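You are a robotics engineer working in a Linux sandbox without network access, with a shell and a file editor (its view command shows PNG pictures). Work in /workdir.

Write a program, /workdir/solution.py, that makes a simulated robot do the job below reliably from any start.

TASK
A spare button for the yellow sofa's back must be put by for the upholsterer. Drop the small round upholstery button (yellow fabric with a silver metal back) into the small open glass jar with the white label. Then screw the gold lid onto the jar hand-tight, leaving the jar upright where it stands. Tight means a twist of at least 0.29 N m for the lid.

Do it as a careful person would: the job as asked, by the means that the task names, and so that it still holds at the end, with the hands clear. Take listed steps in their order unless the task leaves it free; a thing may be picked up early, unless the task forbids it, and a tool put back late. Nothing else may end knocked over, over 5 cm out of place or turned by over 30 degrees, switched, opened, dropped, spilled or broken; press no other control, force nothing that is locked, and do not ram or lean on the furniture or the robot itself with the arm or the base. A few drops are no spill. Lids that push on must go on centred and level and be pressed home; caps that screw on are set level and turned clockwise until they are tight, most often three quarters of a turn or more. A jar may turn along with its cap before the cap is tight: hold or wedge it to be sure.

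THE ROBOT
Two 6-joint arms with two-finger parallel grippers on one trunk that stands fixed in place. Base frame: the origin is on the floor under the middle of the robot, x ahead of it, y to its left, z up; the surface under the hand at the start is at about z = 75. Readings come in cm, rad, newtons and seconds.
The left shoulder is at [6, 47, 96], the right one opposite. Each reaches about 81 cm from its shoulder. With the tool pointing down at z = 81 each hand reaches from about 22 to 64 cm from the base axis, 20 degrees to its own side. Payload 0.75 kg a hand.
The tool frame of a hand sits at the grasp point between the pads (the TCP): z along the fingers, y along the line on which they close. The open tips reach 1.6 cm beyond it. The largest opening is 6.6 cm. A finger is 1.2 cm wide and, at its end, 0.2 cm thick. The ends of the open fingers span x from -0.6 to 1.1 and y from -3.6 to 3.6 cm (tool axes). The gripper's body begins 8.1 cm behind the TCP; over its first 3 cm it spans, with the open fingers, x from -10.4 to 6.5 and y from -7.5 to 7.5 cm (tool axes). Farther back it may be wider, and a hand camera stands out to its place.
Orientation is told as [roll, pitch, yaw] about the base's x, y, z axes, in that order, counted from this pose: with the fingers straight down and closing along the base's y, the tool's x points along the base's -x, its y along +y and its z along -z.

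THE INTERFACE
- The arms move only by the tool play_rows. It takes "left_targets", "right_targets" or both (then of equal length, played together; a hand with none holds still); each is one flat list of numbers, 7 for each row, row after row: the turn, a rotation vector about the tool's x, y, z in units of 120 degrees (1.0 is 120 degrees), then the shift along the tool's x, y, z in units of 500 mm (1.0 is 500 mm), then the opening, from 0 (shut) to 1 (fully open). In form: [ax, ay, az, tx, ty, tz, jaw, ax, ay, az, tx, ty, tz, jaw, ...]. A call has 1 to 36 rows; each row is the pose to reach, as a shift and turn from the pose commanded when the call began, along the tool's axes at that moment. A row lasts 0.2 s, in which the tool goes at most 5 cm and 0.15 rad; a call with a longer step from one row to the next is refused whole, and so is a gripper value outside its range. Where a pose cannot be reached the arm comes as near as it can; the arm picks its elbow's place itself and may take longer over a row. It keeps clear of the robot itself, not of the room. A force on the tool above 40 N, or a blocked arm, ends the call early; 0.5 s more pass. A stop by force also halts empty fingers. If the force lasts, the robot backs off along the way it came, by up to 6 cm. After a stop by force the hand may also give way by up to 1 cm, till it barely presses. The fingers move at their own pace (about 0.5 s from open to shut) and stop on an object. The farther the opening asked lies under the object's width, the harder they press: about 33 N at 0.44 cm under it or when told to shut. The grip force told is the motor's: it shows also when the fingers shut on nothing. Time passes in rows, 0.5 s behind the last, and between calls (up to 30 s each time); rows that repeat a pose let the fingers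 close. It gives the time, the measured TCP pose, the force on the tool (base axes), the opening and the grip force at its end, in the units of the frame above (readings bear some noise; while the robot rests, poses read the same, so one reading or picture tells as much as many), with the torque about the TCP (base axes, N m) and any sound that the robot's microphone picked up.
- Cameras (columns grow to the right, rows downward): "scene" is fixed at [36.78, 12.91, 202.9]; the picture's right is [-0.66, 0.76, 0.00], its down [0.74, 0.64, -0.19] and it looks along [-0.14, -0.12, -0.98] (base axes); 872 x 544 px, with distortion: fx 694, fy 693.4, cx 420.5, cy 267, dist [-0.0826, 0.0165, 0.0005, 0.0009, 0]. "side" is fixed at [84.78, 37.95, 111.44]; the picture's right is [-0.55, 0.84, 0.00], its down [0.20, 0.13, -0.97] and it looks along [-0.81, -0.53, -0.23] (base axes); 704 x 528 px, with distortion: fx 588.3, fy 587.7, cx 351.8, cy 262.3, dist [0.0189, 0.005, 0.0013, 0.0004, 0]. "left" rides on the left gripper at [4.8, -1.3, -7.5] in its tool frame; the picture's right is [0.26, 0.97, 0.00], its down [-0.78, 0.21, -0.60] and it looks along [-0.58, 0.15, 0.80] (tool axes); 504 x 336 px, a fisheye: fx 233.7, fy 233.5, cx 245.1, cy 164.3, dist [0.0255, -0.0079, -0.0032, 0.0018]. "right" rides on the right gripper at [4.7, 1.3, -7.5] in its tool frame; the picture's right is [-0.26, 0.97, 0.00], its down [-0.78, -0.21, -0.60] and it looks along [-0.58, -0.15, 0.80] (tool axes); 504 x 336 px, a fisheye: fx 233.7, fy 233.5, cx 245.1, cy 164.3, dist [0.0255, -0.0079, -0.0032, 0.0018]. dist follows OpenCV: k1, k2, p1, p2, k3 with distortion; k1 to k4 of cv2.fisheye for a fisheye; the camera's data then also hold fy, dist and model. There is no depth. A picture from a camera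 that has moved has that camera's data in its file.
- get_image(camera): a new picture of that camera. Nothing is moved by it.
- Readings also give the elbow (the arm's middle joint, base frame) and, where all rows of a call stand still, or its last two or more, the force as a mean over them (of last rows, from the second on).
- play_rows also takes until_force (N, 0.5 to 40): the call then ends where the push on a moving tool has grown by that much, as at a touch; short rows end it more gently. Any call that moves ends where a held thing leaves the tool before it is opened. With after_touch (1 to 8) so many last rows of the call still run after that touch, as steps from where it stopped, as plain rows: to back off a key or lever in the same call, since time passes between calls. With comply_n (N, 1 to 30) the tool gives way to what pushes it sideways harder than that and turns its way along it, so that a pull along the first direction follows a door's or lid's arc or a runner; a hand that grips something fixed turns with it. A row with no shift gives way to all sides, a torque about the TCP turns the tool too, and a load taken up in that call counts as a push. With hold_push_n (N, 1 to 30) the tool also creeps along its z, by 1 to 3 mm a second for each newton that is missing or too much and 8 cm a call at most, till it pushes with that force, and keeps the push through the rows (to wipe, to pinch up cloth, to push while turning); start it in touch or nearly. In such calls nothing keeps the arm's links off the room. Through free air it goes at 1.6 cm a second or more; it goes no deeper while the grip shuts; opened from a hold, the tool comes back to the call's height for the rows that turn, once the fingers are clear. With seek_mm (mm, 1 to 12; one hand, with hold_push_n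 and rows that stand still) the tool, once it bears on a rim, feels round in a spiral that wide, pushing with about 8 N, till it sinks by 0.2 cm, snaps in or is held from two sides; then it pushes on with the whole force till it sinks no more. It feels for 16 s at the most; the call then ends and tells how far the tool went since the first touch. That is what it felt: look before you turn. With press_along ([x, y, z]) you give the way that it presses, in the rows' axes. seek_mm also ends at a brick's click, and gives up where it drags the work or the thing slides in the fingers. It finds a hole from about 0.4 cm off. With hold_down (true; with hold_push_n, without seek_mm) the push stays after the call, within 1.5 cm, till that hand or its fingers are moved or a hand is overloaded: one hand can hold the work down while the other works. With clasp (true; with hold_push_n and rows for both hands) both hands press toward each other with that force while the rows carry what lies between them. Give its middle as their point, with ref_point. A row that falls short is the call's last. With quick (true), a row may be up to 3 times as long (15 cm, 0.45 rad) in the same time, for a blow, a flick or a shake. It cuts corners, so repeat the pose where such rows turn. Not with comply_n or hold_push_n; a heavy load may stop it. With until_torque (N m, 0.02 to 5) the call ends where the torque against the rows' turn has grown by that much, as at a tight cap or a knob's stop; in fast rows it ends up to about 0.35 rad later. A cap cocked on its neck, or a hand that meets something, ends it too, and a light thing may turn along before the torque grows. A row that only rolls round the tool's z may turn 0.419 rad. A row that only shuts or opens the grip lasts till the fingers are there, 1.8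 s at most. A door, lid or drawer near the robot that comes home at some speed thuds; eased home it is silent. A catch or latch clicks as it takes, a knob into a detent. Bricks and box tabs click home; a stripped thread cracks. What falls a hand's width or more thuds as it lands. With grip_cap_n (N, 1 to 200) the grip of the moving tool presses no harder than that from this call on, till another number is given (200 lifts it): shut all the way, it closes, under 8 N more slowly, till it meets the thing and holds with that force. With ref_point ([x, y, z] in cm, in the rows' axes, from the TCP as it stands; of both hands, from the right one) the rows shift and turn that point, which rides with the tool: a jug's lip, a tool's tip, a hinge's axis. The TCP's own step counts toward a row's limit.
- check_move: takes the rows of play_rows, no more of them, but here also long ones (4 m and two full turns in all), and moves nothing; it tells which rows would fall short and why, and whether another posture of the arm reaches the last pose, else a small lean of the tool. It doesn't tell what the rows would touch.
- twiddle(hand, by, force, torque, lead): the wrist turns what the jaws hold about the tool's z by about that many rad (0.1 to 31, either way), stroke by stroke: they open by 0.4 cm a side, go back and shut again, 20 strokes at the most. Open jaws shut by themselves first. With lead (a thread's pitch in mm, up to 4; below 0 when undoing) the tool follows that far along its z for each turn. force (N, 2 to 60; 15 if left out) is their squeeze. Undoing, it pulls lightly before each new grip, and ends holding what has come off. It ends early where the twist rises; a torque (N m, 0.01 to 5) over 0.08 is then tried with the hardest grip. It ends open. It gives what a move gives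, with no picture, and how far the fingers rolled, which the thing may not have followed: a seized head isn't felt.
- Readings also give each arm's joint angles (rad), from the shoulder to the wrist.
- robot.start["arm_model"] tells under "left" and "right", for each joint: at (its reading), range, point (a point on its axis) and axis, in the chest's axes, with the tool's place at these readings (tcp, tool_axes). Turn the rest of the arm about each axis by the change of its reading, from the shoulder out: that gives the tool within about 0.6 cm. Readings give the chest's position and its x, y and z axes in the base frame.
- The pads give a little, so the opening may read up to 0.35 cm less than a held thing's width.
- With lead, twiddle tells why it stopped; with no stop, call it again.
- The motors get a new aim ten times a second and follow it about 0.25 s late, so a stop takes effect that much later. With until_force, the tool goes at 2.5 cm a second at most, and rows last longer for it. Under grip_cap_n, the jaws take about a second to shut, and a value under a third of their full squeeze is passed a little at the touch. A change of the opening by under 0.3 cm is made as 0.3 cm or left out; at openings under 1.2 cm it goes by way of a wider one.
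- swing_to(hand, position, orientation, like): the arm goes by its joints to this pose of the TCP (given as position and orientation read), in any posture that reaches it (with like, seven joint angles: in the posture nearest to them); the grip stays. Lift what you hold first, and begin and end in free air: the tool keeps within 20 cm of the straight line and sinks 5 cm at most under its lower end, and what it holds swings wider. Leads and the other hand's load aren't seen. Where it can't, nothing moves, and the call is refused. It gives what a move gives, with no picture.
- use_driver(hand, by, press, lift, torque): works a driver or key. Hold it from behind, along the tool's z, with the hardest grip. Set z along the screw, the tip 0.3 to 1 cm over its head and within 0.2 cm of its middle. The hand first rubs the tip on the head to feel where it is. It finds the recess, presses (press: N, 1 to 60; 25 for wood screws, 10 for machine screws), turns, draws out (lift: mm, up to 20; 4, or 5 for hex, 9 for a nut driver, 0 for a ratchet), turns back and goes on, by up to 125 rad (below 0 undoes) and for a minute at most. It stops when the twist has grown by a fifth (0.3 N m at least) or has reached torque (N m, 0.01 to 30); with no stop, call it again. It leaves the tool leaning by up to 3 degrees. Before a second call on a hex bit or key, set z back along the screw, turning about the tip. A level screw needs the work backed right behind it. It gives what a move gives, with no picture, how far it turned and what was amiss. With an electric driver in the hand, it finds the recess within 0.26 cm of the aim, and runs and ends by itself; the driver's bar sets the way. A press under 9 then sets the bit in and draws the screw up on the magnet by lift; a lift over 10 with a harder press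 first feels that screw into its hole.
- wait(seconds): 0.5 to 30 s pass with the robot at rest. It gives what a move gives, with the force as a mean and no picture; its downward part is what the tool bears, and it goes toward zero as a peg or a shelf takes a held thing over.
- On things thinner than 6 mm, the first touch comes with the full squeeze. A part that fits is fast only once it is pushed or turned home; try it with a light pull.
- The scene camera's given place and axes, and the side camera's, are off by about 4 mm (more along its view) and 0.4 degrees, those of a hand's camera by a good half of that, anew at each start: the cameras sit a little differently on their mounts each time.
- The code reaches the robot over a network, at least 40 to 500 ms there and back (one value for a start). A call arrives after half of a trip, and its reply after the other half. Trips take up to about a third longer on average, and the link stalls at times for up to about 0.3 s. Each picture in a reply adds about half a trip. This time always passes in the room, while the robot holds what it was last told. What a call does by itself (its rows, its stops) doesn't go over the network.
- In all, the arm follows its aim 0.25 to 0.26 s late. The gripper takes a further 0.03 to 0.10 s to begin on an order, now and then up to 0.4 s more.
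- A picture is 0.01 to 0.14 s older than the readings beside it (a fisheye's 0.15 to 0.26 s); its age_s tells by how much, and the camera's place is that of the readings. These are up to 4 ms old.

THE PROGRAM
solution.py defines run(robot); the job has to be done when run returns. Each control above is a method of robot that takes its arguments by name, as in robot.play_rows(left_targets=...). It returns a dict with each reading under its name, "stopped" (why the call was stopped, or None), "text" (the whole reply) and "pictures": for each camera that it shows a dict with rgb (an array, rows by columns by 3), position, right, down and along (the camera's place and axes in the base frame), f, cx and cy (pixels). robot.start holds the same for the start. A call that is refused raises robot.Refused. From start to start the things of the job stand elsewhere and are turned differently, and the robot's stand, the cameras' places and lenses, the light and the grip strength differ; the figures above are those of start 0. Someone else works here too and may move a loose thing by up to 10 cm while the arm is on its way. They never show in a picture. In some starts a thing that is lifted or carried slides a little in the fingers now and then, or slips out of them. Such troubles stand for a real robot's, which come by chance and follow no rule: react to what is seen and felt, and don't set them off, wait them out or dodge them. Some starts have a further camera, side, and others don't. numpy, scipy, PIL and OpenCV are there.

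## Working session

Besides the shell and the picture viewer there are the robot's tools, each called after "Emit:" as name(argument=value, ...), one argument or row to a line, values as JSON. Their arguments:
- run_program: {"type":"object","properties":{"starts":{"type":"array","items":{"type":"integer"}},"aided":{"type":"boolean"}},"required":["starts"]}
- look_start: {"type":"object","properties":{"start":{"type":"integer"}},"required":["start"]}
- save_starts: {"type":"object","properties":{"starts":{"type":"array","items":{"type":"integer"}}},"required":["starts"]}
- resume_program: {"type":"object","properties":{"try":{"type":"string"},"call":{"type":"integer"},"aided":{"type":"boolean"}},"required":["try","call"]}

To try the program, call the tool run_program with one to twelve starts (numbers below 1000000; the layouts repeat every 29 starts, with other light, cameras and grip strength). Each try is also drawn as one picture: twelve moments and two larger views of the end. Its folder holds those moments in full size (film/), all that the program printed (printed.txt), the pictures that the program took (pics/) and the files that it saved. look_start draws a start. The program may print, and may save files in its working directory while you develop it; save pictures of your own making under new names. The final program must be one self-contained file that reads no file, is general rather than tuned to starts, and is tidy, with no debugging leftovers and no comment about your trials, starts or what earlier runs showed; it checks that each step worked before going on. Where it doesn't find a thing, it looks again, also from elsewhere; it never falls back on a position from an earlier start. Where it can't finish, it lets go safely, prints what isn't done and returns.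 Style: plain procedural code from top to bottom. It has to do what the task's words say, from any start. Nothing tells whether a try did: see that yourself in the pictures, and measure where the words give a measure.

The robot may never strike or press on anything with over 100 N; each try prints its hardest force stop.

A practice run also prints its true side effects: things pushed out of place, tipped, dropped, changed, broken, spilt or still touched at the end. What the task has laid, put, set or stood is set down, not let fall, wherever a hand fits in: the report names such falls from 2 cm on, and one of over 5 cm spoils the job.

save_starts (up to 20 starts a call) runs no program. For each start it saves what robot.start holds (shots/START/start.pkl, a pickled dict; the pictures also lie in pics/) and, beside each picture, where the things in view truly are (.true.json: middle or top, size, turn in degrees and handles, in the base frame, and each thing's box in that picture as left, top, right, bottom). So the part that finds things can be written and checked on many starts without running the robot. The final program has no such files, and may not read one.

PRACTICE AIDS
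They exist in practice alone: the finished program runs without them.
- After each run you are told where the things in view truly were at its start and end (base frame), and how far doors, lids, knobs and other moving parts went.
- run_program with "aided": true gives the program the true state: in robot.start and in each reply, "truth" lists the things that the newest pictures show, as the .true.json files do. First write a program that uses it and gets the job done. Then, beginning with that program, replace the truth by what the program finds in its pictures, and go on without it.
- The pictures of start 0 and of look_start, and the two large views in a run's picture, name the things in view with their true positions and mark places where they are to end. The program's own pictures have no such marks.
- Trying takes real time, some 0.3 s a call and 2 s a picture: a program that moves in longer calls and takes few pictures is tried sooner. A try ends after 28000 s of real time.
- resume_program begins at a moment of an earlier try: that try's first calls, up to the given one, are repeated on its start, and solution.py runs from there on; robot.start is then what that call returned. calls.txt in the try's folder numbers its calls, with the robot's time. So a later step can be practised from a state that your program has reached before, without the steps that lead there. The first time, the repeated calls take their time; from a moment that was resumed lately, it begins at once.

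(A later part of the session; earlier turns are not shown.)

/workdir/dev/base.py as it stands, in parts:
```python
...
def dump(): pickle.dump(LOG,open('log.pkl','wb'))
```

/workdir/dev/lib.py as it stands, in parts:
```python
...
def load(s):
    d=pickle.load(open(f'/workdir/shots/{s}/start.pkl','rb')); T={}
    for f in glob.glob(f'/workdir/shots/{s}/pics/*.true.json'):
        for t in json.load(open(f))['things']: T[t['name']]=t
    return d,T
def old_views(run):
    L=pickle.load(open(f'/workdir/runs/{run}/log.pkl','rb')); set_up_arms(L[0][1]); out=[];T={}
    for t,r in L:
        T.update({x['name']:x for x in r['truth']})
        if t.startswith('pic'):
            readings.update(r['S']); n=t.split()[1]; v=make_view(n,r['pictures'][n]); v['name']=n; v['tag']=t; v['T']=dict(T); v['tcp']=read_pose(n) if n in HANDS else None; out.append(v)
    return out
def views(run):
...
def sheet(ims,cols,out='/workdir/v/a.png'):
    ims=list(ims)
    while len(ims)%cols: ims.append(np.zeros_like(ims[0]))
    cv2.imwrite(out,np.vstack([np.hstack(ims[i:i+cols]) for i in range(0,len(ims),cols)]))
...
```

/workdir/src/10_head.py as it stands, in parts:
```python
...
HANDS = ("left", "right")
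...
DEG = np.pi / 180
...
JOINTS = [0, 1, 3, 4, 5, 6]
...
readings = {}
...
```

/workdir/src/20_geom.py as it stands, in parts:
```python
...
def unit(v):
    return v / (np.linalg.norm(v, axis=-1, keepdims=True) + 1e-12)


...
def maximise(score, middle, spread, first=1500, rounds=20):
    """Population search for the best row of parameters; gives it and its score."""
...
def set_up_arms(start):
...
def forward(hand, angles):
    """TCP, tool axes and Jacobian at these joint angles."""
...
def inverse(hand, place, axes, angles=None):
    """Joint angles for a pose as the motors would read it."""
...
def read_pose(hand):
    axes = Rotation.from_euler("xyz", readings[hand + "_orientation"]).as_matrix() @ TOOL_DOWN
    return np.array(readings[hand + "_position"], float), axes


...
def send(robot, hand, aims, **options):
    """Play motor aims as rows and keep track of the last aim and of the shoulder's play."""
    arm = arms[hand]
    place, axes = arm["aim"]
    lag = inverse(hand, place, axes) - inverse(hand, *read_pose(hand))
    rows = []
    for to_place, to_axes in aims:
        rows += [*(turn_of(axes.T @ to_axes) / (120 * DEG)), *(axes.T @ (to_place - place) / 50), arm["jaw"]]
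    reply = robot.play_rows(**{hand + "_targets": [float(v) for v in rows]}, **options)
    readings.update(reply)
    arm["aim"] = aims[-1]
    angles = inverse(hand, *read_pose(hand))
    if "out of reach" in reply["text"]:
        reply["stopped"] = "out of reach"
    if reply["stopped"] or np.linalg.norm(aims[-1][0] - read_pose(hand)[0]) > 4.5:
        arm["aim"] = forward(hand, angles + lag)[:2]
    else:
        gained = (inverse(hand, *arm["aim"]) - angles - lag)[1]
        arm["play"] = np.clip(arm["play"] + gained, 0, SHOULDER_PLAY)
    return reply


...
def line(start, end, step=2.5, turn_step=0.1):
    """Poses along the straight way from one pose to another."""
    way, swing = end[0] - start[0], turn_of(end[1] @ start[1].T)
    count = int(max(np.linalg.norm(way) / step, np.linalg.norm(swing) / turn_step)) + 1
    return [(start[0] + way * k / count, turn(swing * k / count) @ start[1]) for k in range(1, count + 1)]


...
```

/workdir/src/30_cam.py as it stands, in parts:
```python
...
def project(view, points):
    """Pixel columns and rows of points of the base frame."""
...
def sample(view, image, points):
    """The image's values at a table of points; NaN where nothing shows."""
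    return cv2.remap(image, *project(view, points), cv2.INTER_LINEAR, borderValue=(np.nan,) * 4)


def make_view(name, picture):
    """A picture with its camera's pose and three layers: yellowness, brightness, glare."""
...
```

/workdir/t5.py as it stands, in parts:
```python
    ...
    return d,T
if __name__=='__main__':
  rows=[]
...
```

View /workdir/v/a.png

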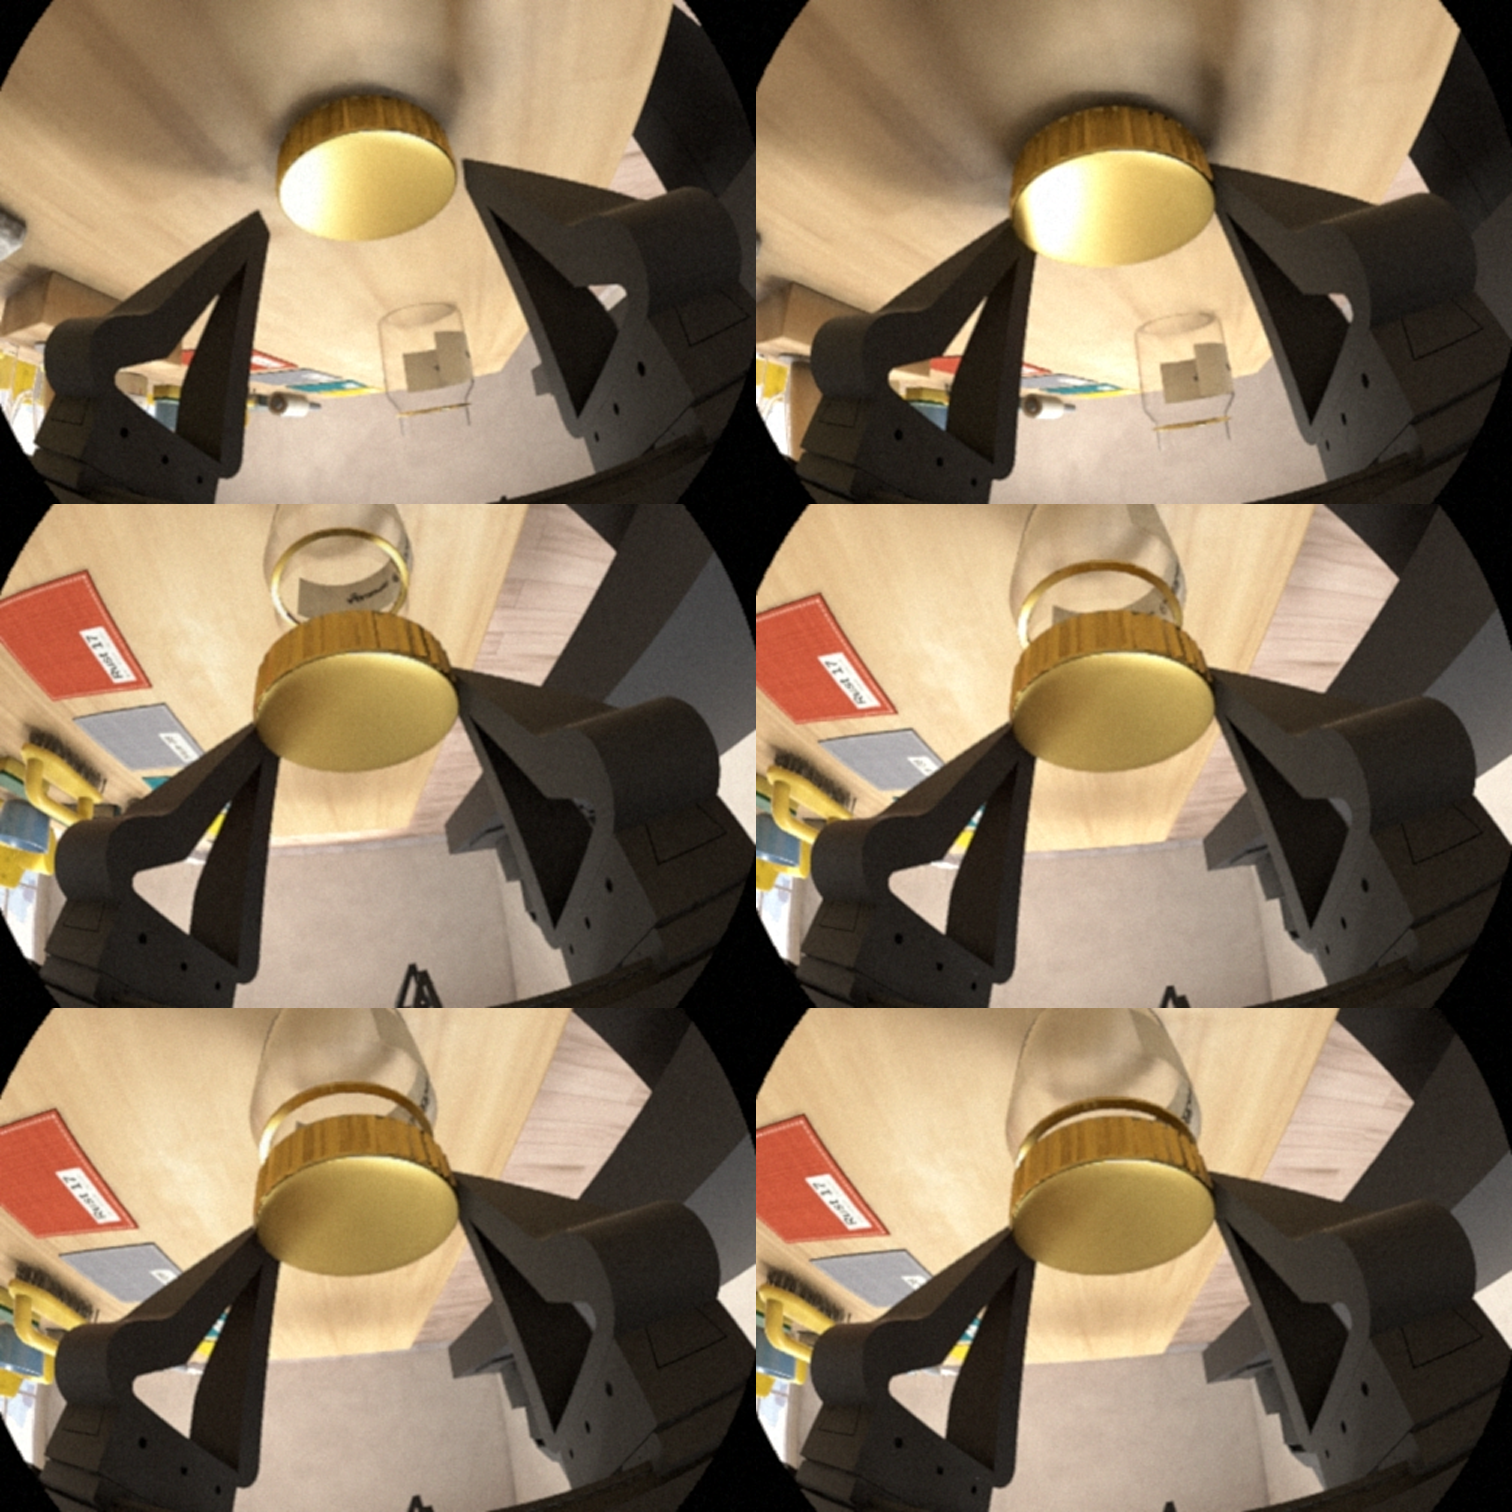

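```bash
cd /workdir && cat > t8.py <<'E'
exec(open('dev/lib.py').read())
from scipy.optimize import minimize
VV=[]
for s in range(40):
    d,T=load(s); set_up_arms(d)
    for h in HANDS:
        v=make_view(h,d['pictures'][h]); p,R=read_pose(h)
        v['place']=R.T@(v['place']-p); v['axes']=R.T@v['axes']; v['w']=d[h+'_grip_width']; v['h']=h
        v['img']=cv2.GaussianBlur(v['rgb'].astype(np.float32).mean(2),(0,0),0.8)
        VV.append(v)
print(np.array([v['place'] for v in VV[:8]]),[v['f'] for v in VV[:8]],[v['w'] for v in VV[:8]])
# mean picture in a common pinhole-like frame
ims=[]
for h in HANDS:
    W=[v for v in VV if v['h']==h]
    for v in W[:3]:
        K=4; im=cv2.resize(v['rgb'][...,::-1],None,fx=K,fy=K,interpolation=cv2.INTER_CUBIC); im=(255*(im/255.)**0.6).astype(np.uint8)
        for sy in(-1,1):
            for x in(-.6,.6):
                for z in (1.6,0.6,-0.4,-1.4):
                    u=np.stack(project(v,np.array([[x,sy*3.3,z]])),-1)[0]
                    cv2.circle(im,tuple(int(round(t)) for t in (u+.5)*K-.5),3,(255,0,0) if x>0 else (0,0,255),-1)
        ims.append(im[80*K:220*K,130*K:370*K])
sheet([ims[i] for i in(0,3,1,4,2,5)],2)
pickle.dump([{k:v[k] for k in('place','axes','w','h','img','f','fy','cx','cy','dist','model','rgb')} for v in VV],open('v/fing.pkl','wb'))
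E
python3 t8.py
```

```text
[[ 4.64 -1.32 -7.45]
 [ 4.82  1.13 -7.49]
 [ 4.82 -1.15 -7.51]
 [ 4.65  1.28 -7.51]
 [ 4.8  -1.15 -7.49]
 [ 4.63  1.29 -7.55]
 [ 4.69 -1.2  -7.46]
 [ 4.71  1.18 -7.52]] [233.7, 233.7, 233.7, 233.7, 233.7, 233.7, 233.7, 233.7] [6.6, 6.6, 6.6, 6.6, 6.59, 6.59, 6.6, 6.6]
```

View /workdir/v/a.png

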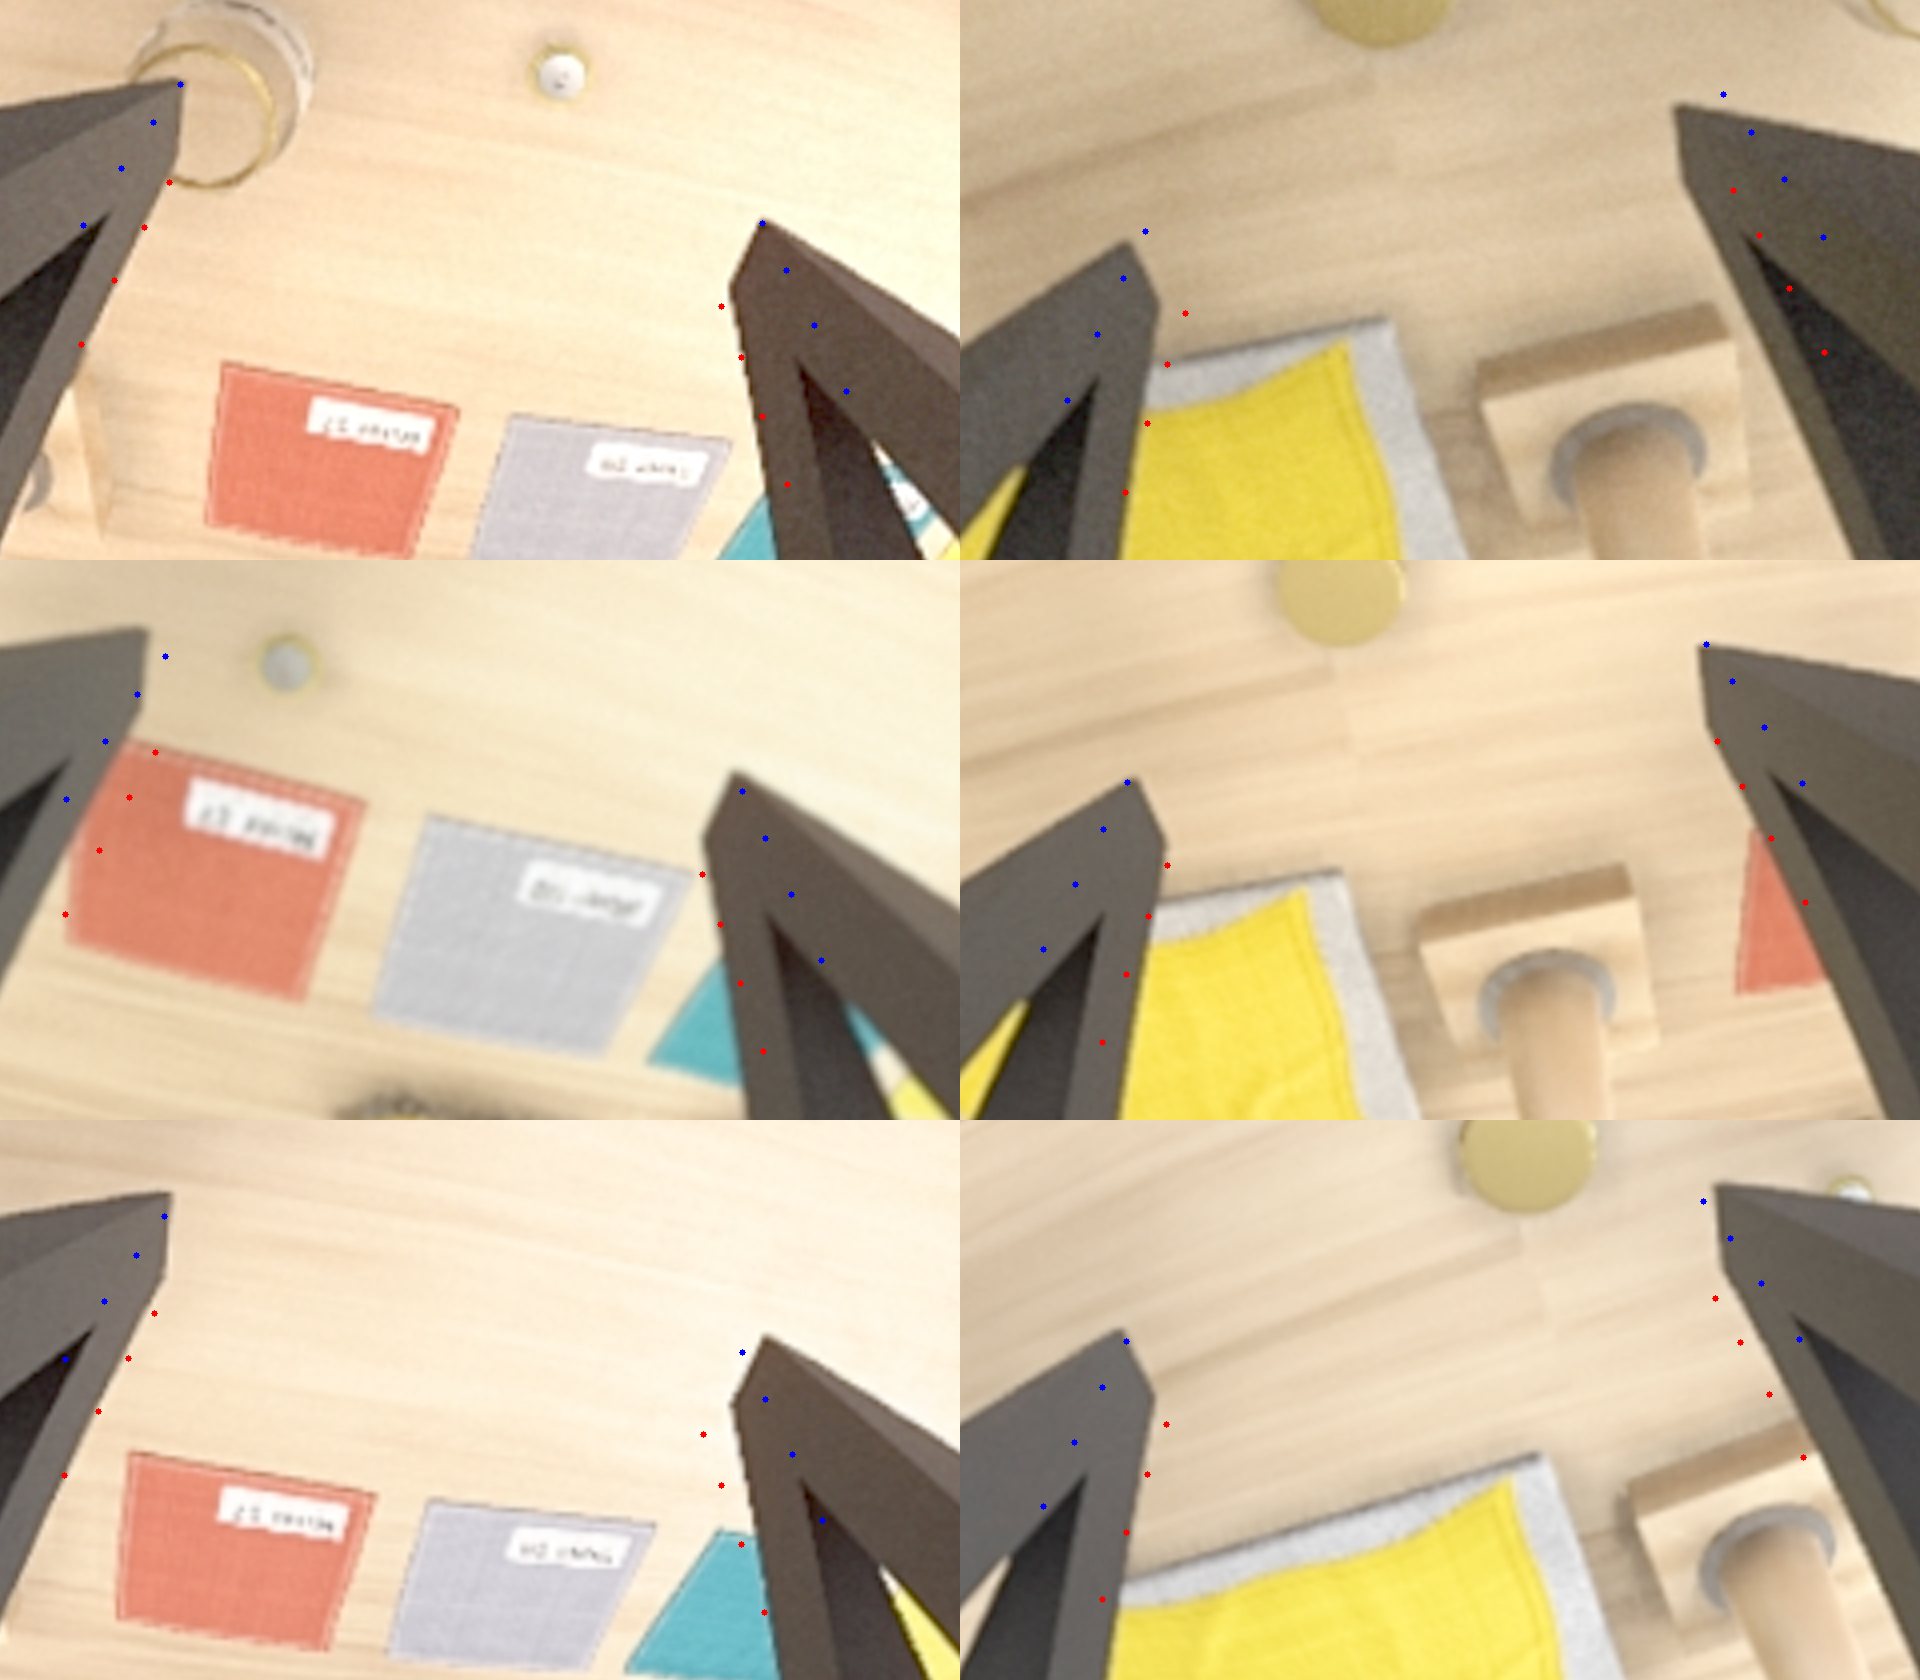

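```bash
cd /workdir && cat > t9.py <<'E'
exec(open('dev/lib.py').read())
from scipy.optimize import minimize
VV=pickle.load(open('v/fing.pkl','rb'))
def outline(P,w):
    xa,ya,xb,yb,xc,xd,yd=P
    C=np.array([[xa,ya,-1.4],[xb,yb,1.6],[xc,yb,1.6],[xd,yd,-1.4]])+[0,w/2,0]
    return C
def pairs(v,P,gap):
    ins=[];out=[]
    for sy in(-1,1):
        C=outline(P,v['w'])*[1,sy,1]
        for a,b in zip(C,C[1:]):
            pts=np.linspace(a,b,14)[1:-1]
            n=sy*unit(np.cross(pts-v['place'],b-a))
            ins.append(pts+gap*n); out.append(pts-gap*n)
    return np.vstack(ins),np.vstack(out)
def sc(v,P,gap,rows,img):
    a,b=pairs(v,P,gap)
    A=sample(v,img,a-rows[:,None]);B=sample(v,img,b-rows[:,None])
    return np.nan_to_num(np.tanh(SG*(B-A)/100)).mean(1)
def calib(v,P):
    off=np.zeros(3)
    for gap,sp in((0.25,0.3),(0.06,0.08)):
        img=cv2.GaussianBlur(v['img'],(0,0),gap*12)
        off,val=maximise(lambda r:sc(v,P,gap,r,img),off,sp,400,12)
    v['im2']=img
    return off,val
P=np.array([1.1,1.2,.6,0,-.35,-.55,0])
for SG in(1,-1): print(SG,sc(VV[0],P,.25,np.zeros((1,3)),VV[0]['img']))
SG=1 if sc(VV[0],P,.25,np.zeros((1,3)),VV[0]['img'])[0]<0 else -1
for it in range(8):
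    R=[calib(v,P) for v in VV]; O=np.array([r[0] for r in R]); val=np.array([r[1] for r in R])
    print(P,'mean',O[::2].mean(0),O[1::2].mean(0),'sd',O.std(0),'val',val.mean().round(4),np.sort(val)[:3])
    O2=O-O.mean(0)
    P=minimize(lambda P:-sum(sc(v,P,.06,o[None],v['im2'])[0] for v,o in zip(VV[:40],O2)),P,method='Powell',options=dict(xtol=1e-2,ftol=1e-4,direc=np.eye(7)*.05)).x
print(SG, np.mean([v['place'] for v in VV[::2]],0),np.std([v['place'] for v in VV[::2]],0),np.std([v['place']+o for v,o in zip(VV[::2],O[::2])],0))
ims=[]
for i in list(np.argsort(val)[:2])+[0,1]:
    v=VV[i];K=4; im=cv2.resize(v['rgb'][...,::-1],None,fx=K,fy=K,interpolation=cv2.INTER_CUBIC)
    for u in np.stack(project(v,pairs(v,P,0)[0]-O[i]),-1): cv2.circle(im,tuple(int(round(t)) for t in (u+.5)*K-.5),2,(0,0,255),-1)
    ims.append(cv2.resize(im[80*K:220*K,110*K:390*K],None,fx=.7,fy=.7,interpolation=cv2.INTER_AREA))
sheet(ims,2); print(O[:2])
E
python3 t9.py
```

```text
1 [-0.85]
-1 [0.85]
[ 1.1   1.2   0.6   0.   -0.35 -0.55  0.  ] mean [-0.32  0.01 -0.13] [-0.36  0.06 -0.03] sd [0.24 0.18 0.24] val 0.5231 [0.39 0.4  0.41]
[ 1.46  1.54  0.91 -0.   -0.13 -1.23  0.31] mean [ 0.01  0.02 -0.04] [-0.01  0.05  0.04] sd [0.24 0.18 0.24] val 0.6737 [0.51 0.52 0.53]
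[ 1.44  1.58  0.91 -0.01 -0.12 -1.18  0.29] mean [ 0.02  0.02 -0.04] [-0.01  0.05  0.04] sd [0.24 0.18 0.24] val 0.6746 [0.51 0.52 0.54]
[ 1.44  1.59  0.91 -0.01 -0.12 -1.18  0.29] mean [ 0.01  0.02 -0.04] [-0.01  0.05  0.04] sd [0.24 0.18 0.24] val 0.6747 [0.51 0.52 0.54]
[ 1.44  1.59  0.91 -0.01 -0.12 -1.11  0.24] mean [ 0.01  0.02 -0.04] [-0.01  0.04  0.04] sd [0.24 0.18 0.24] val 0.6751 [0.51 0.52 0.54]
[ 1.44  1.59  0.91 -0.01 -0.12 -1.11  0.24] mean [ 0.01  0.02 -0.04] [-0.01  0.05  0.04] sd [0.24 0.18 0.24] val 0.6751 [0.51 0.52 0.54]
[ 1.44  1.59  0.91 -0.01 -0.12 -1.11  0.24] mean [ 0.01  0.02 -0.04] [-0.01  0.04  0.05] sd [0.24 0.18 0.24] val 0.6752 [0.51 0.53 0.54]
[ 1.44  1.59  0.91 -0.01 -0.12 -1.11  0.24] mean [ 0.01  0.02 -0.04] [-0.01  0.04  0.05] sd [0.24 0.18 0.24] val 0.6752 [0.51 0.53 0.54]
-1 [ 4.75 -1.27 -7.48] [0.09 0.1  0.02] [0.18 0.15 0.23]
[[ 0.27 -0.03 -0.13]
 [ 0.53  0.47 -0.48]]
```

View /workdir/v/a.png

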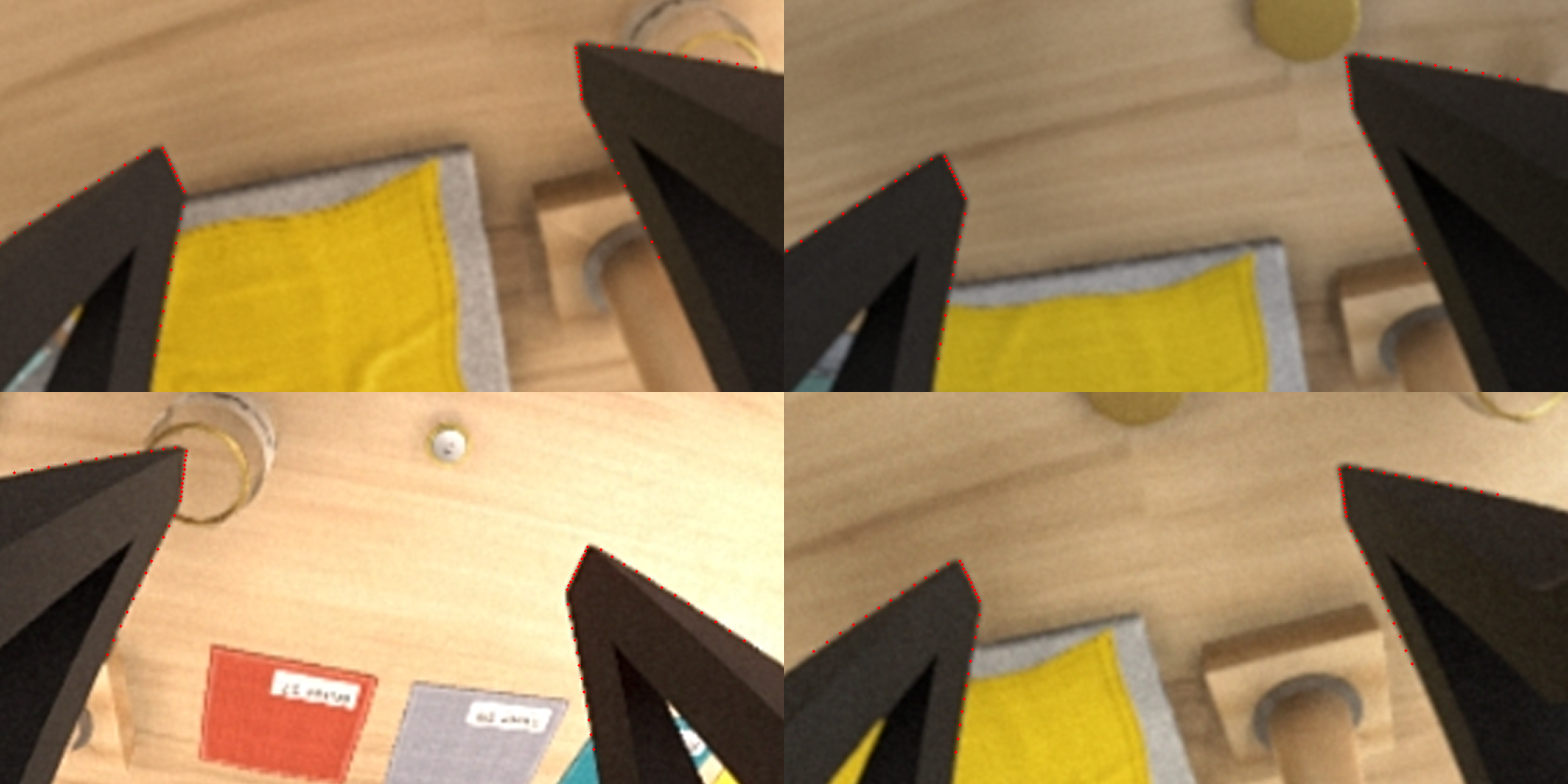

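```bash
cd /workdir && cat > t10.py <<'E'
exec(open('dev/lib.py').read())
def data(run,h='right'):
    L=pickle.load(open(f'runs/{run}/log.pkl','rb')); set_up_arms(L[0][2]); rows=[]
    qp=None;seg=0
    for i,(name,kw,r,rd,ar) in enumerate(L[:-1]):
        if h+'_targets' not in kw: continue
        readings.update(r)
        if r['stopped'] or 'out of reach' in r['text']: seg+=1; continue
        q=inverse(h,*read_pose(h)); qa=inverse(h,*L[i+1][4][h]['aim'])
        J=forward(h,q)[2].copy(); J[:3]/=100
        tau=-J.T@np.r_[r[h+'_force'],r[h+'_torque']]
        rows.append(np.r_[i,seg,(qa-q)/DEG,tau,q/DEG])
    return np.array(rows)
if __name__=='__main__':
  ims=[]
  for run in sys.argv[1:]:
    D=data(run)
    for j in range(6):
        im=np.full((300,300,3),255,np.uint8); x=D[:,8+j]; y=D[:,2+j]
        sx=np.abs(x).max()*1.1; sy=np.abs(y).max()*1.1
        cv2.line(im,(150,0),(150,300),(200,)*3);cv2.line(im,(0,150),(300,150),(200,)*3)
        for a,b,s in zip(x,y,D[:,1]): cv2.circle(im,(int(150+150*a/sx),int(150-150*b/sy)),2,[(255,0,0),(0,160,0),(0,0,255)][int(s)%3],-1)
        cv2.putText(im,f'j{j} tau {sx:.2f} lag {sy:.2f}',(3,14),0,.5,(0,0,0)); ims.append(im)
        S=np.eye(int(D[:,1].max())+1)[D[:,1].astype(int)]
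        c=np.linalg.lstsq(np.c_[x,S],y,rcond=None)[0]; print(run,j,'deg/Nm %.3f'%c[0],c[1:4],'res %.3f'%np.std(np.c_[x,S]@c-y))
  sheet(ims,6)
E
python3 t10.py 007_start0 006_start2 006_start3
```

```text
007_start0 0 deg/Nm 0.103 [-0.16  0.39  0.08] res 0.213
007_start0 1 deg/Nm 0.283 [-0.07  1.83  2.74] res 1.233
007_start0 2 deg/Nm 0.123 [ 0.09 -0.71 -3.3 ] res 0.603
007_start0 3 deg/Nm 0.552 [-0.21 -0.77  0.3 ] res 0.430
007_start0 4 deg/Nm -0.095 [-0.25 -1.07  0.22] res 0.494
007_start0 5 deg/Nm 0.157 [0.   1.18 0.88] res 0.512
006_start2 0 deg/Nm 0.128 [0.02] res 0.166
006_start2 1 deg/Nm 0.029 [-0.31] res 0.988
006_start2 2 deg/Nm 0.093 [-0.04] res 0.208
006_start2 3 deg/Nm 0.429 [-0.06] res 0.396
006_start2 4 deg/Nm -0.050 [-0.1] res 0.295
006_start2 5 deg/Nm 2.615 [-0.15] res 0.430
006_start3 0 deg/Nm 0.133 [0.02] res 0.135
006_start3 1 deg/Nm 0.107 [0.07] res 0.971
006_start3 2 deg/Nm 0.109 [-0.08] res 0.150
006_start3 3 deg/Nm 0.332 [-0.4] res 0.713
006_start3 4 deg/Nm -0.105 [-0.07] res 0.319
006_start3 5 deg/Nm 3.348 [0.37] res 0.701
```

View /workdir/v/a.png

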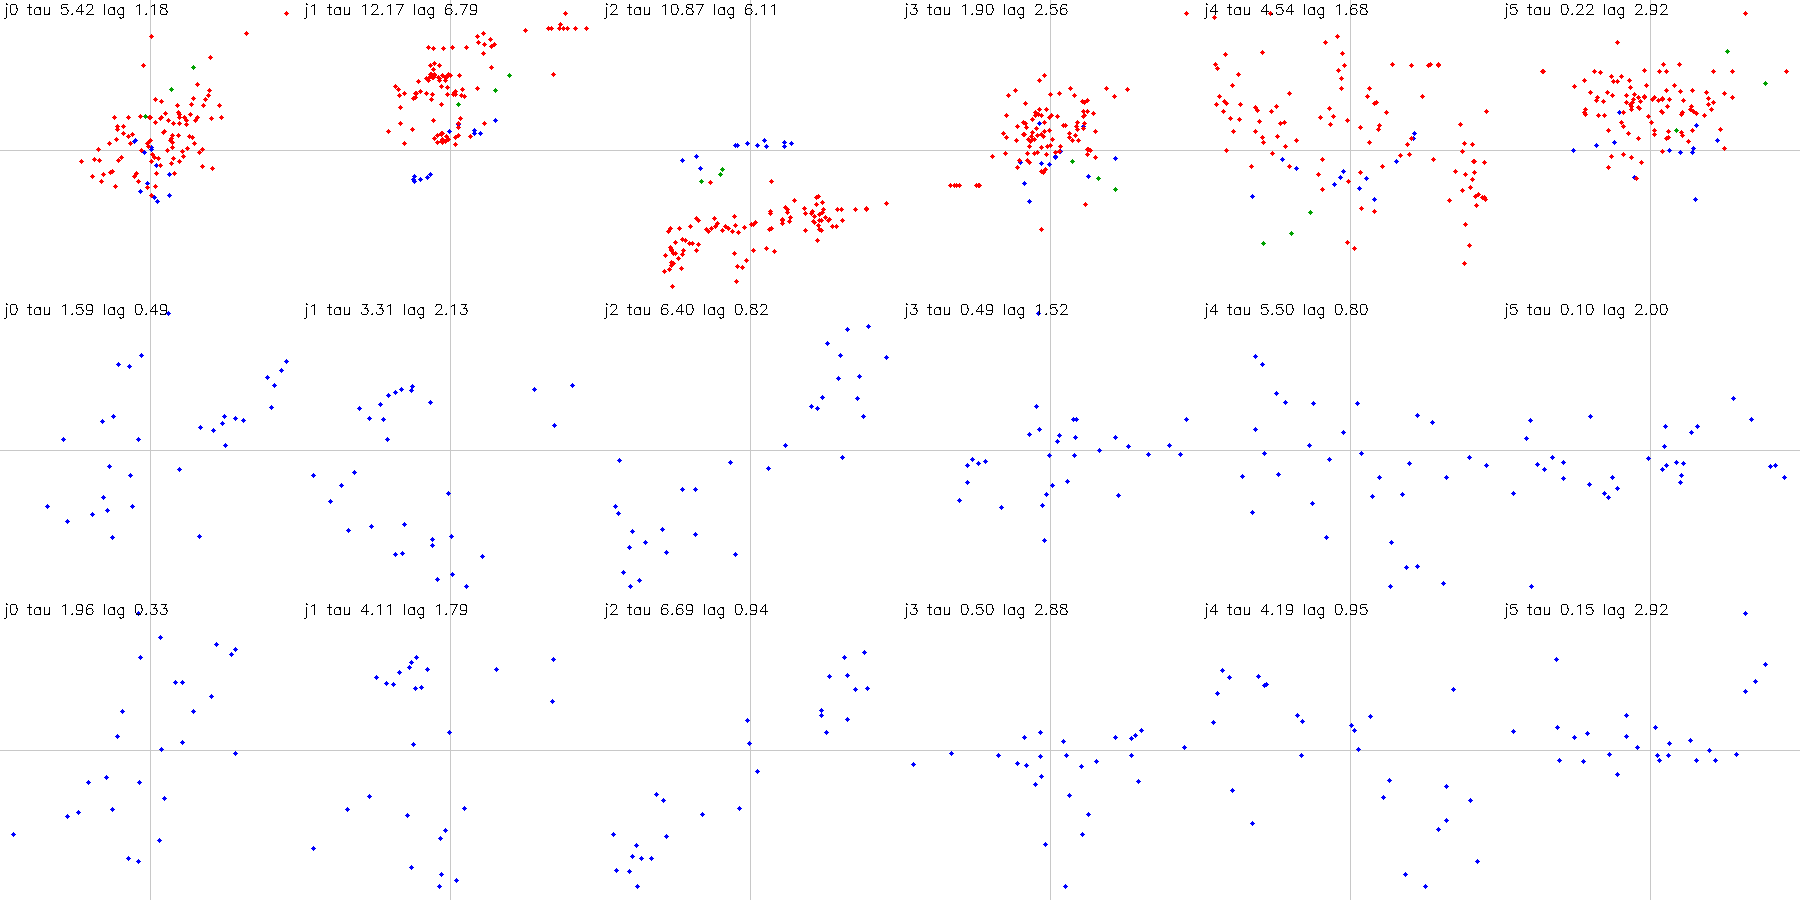

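```bash
cd /workdir && grep -o "stopped in.*" runs/007_start0/out.txt | head -1; cat > t11.py <<'E'
exec(open('dev/lib.py').read())
def data(run,h='right'):
    L=pickle.load(open(f'runs/{run}/log.pkl','rb')); set_up_arms(L[0][2]); rows=[]
    for i,(name,kw,r,rd,ar) in enumerate(L[:-1]):
        if h+'_targets' not in kw: continue
        readings.update(r)
        if r['stopped'] or 'out of reach' in r['text']: break
        q=inverse(h,*read_pose(h)); qa=inverse(h,*L[i+1][4][h]['aim'])
        J=forward(h,q)[2].copy(); J[:3]/=100
        rows.append((qa-q,J,np.array(r[h+'_force']),np.array(r[h+'_torque']),q,np.array(r[h+'_joint angles'])[JOINTS],qa))
    return rows
for run in('006_start2','006_start3'):
    D=data(run); A=[];b=[]
    for lag,J,F,T,q,qr,qa in D:
        Jv=J[:3]; P=np.linalg.pinv(Jv.T)
        A.append(np.c_[-P*lag,-P[:,:3]]); b.append(F)
    A=np.vstack(A);b=np.concatenate(b); c=np.linalg.lstsq(A,b,rcond=None)[0]; print(c,np.std(A@c-b),np.std(b))
    A=[];b=[]
    for lag,J,F,T,q,qr,qa in D:
        P=np.linalg.inv(J.T)[:3]
        A.append(np.c_[-P*lag,-P[:,:3]]); b.append(F)
    A=np.vstack(A);b=np.concatenate(b); c=np.linalg.lstsq(A,b,rcond=None)[0]; print(c,np.std(A@c-b),np.std(b))
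D=data('006_start2'); p=D[0]
for d in D[1:]:
    lag,J,F,T,q,qr,qa=d
    print('dq',(q-p[4])/DEG,'lag',lag/DEG,'tauT',-J[3:,3:].T@T); p=d
E
python3 t11.py
```

```text
stopped in row 1 (right hand): the force on the tool passed its limit at 40 N (the readings are from after the stop); the commanded pose is now the measured one
[     150.09      103.77      590.89      244.01      192.27 -1513834.13        0.39       -0.35        0.46] 4.410092195366842 8.507354962003863
[ 89.6  127.84 185.4   23.57 -28.22 -24.03  -0.14  -0.14  -0.31] 2.9130799234262095 8.507354962003863
[   223.36     93.67    653.85    134.71    131.65 232546.26      0.21     -0.44      0.55] 3.080009838944533 8.349617324611685
[ 62.41  97.86 234.36  11.89 -42.19 -10.51   0.02  -0.51   0.1 ] 2.390152522986192 8.349617324611685
dq [ 32.41  34.49 -15.9   -0.82 -22.74 -11.41] lag [ 0.45  0.9  -0.71 -0.46 -0.02  0.16] tauT [-0.06 -0.38 -0.08]
dq [ 0.31  0.14 -0.95 -0.    0.01  0.02] lag [ 0.31 -0.32 -0.44 -0.32  0.02  0.05] tauT [0.1  0.17 0.01]
dq [ 0.07  0.01 -0.09 -0.14  0.09  0.13] lag [ 0.1  -1.14 -0.07 -0.05 -0.02 -0.18] tauT [-0.07  0.04  0.02]
dq [-0.02 -0.15  0.12  0.13 -0.21 -0.08] lag [-0.08 -1.23  0.18  0.09  0.15 -0.34] tauT [ 0.1  -0.34  0.02]
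dq [-0.22 -0.04  0.14  0.35  0.12 -0.38] lag [-0.06 -1.28  0.29 -0.12  0.19 -0.11] tauT [-0.02  0.29 -0.  ]
dq [ -0.14  -7.63  12.82   0.24 -19.57  -0.3 ] lag [ 0.11 -1.36  0.66 -0.56 -0.62  0.41] tauT [ 0.1  -0.22  0.07]
dq [  0.16  -6.49  16.29  -0.64 -30.43   1.03] lag [ 0.11 -1.06  0.58 -0.36 -0.73 -0.1 ] tauT [-0.07 -0.24 -0.06]
dq [ 0.1  -0.07  0.26 -0.11 -0.59 -0.34] lag [ 0.02  0.91  0.24 -0.06 -0.25 -0.27] tauT [-0.07 -0.25 -0.07]
dq [-0.01  0.42 -0.01  0.04 -0.02 -0.05] lag [-0.06  0.86 -0.1   0.21  0.25 -0.39] tauT [-0.06  0.15 -0.06]
dq [ 0.04 -0.02  0.03  0.17  0.79 -0.14] lag [-0.18  0.15 -0.46  0.31 -0.05 -0.37] tauT [0.09 0.33 0.09]
dq [-0.02  0.04 -0.26 -0.98 -0.06  1.47] lag [-0.28 -0.36 -0.56  1.39 -0.29 -1.82] tauT [-0.08 -0.01 -0.08]
dq [-0.15 -0.32 -0.09  3.38 -0.61 -3.96] lag [-0.23 -0.74 -0.57 -0.92  0.09  0.69] tauT [ 0.06 -0.3   0.05]
dq [ -7.66  10.32 -21.26  17.4   40.99 -60.15] lag [ 0.03  0.82 -0.45 -0.47 -0.13 -0.19] tauT [-0.11  0.21 -0.07]
dq [ 0.03  0.07 -0.1   0.04  0.11 -0.91] lag [ 0.27 -0.51 -0.22 -0.05 -0.47 -0.17] tauT [0.08 0.05 0.02]
dq [ 0.37 -0.07 -0.01  0.06 -0.3   0.07] lag [ 0.14 -1.08  0.02  0.31 -0.5  -0.21] tauT [ 0.14 -0.3   0.08]
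dq [ 14.68  -0.12   0.76 -39.35  -0.78 126.44] lag [ 0.21  0.85 -0.5  -0.33  0.25  0.4 ] tauT [-0.12  0.27 -0.08]
dq [ 0.02  0.02 -0.5  -0.45  0.7   0.55] lag [ 0.26  0.86 -0.53 -0.51  0.3   0.45] tauT [-0.08  0.28 -0.04]
dq [  2.15  26.73 -44.64  19.16  24.17 -62.61] lag [ 0.04  0.59 -0.31  0.31 -0.14 -0.43] tauT [0.16 0.2  0.02]
dq [ 0.01  0.22 -0.37  0.69 -0.43 -0.67] lag [-0.2  -1.52  0.28  0.45 -0.15 -0.63] tauT [ 0.13 -0.3  -0.03]
dq [-0.15 -0.06  0.36  0.43 -0.08 -0.26] lag [-0.29 -1.94  0.51  0.15 -0.08 -0.58] tauT [ 0.1   0.12 -0.03]
dq [-0.22 -0.53  0.33  0.01  0.02 -0.16] lag [-0.15 -1.84  0.4  -0.16 -0.04 -0.37] tauT [-0.08  0.28 -0.02]
dq [ -0.09  -9.93  18.62  -0.41 -23.42   0.01] lag [ 0.06 -1.76  0.67 -0.06 -0.72 -0.16] tauT [-0.11 -0.2  -0.06]
dq [ 0.2  -0.22  0.72 -0.09 -1.25  0.24] lag [ 0.09  0.35  0.22  0.13 -0.15 -0.2 ] tauT [-0.02 -0.32  0.01]
dq [ 0.04  0.07 -0.01  0.28  0.17  0.02] lag [ 0.07  0.68 -0.21  0.03  0.25 -0.26] tauT [0.11 0.26 0.01]
dq [ -0.04  -6.99  18.37  -0.19 -30.69   0.14] lag [ 0.1  -1.49  0.52  0.13 -0.63 -0.46] tauT [-0.04 -0.22 -0.04]
dq [ 0.03 -0.29  0.86  0.08 -1.26 -0.44] lag [ 0.09 -1.47  0.39  0.15 -0.24 -0.22] tauT [ 0.08 -0.27  0.08]
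dq [ -5.37  11.66 -25.81  17.53  42.61 -56.57] lag [-0.18  0.65 -0.67 -0.01  0.5  -0.58] tauT [-0.13  0.19 -0.09]
dq [-0.25  0.44 -1.38 -0.21  1.14 -0.42] lag [-0.21  0.45 -0.35  0.05  0.11 -0.52] tauT [-0.1   0.28 -0.02]
dq [ 10.76  -0.32   0.72 -34.46  -0.74 113.58] lag [ 0.29  0.77 -0.75 -0.13  0.46  0.31] tauT [-0.1   0.31  0.01]
dq [ 0.55  0.46 -1.09 -0.22  1.14  0.83] lag [ 0.24  0.44 -0.06 -0.09 -0.33  0.31] tauT [0.01 0.28 0.03]
```

```bash
cd /workdir && cat > dev/boxes.py <<'E'
import itertools
BOX={'rail':((-2.8,3.4),(-7.5,7.5),(-9.8,-8.0)),'d405':((-11.0,-5.5),(-2.3,2.3),(-13.6,-9.4)),'cube':((3.0,6.5),(-3,3),(-11,-7.3)),
'body':((-3,3.4),(-3,3),(-22,-9.8)),'f1':((-1.5,1.9),(3.3,6.8),(-8,-4)),'f2':((-1.5,1.9),(-6.8,-3.3),(-8,-4)),'t1':((-.8,1.3),(3.3,5),(-4,-1)),'t2':((-.8,1.3),(-5,-3.3),(-4,-1))}
def wire(b):
    C=np.array(list(itertools.product(*b)),float)
    return [(C[i],C[j]) for i in range(8) for j in range(i) if (C[i]!=C[j]).sum()==1]
E
python3 - <<'E'
exec(open('dev/lib.py').read()); exec(open('dev/boxes.py').read())
ims=[]
def show(v,p,R):
    K=4; im=cv2.resize(v['rgb'][...,::-1],None,fx=K,fy=K,interpolation=cv2.INTER_CUBIC); im=(255*(im/255.)**0.55).astype(np.uint8);U=[]
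    for b in BOX.values():
        for a,c in wire(b):
            u=np.stack(project(v,np.array([p+R@a,p+R@c])),-1)*K; U+=list(u); cv2.line(im,tuple(u[0].astype(int)),tuple(u[1].astype(int)),(0,0,255),1)
    for z in(83.5,):
        u=np.stack(project(v,np.array([[17,y,z] for y in range(-60,60,2)],float)),-1)*K
        for x in u: cv2.circle(im,tuple(x.astype(int)),3,(0,255,0),-1)
    U=np.array(U); c=(U.min(0)+U.max(0))/2; w=int((U.max(0)-U.min(0)).max()*1.5)
    ims.append(cv2.resize(cv2.getRectSubPix(im,(w,w),tuple(map(float,c))),(600,600),interpolation=cv2.INTER_AREA))
V=views('007_start0'); v=V[70]; readings.update(v['rd']); show(v,*read_pose('right'))
n=0
for s in range(40):
    d,T=load(s); set_up_arms(d)
    if 'side' in d['pictures']:
        v=make_view('side',d['pictures']['side'])
        if s==0 or (n<5 and abs(v['place'][1])>45): show(v,*read_pose('left' if v['place'][1]>0 else 'right')); n+=1
sheet(ims[:6],3)
E
```

```text
(no output)
```

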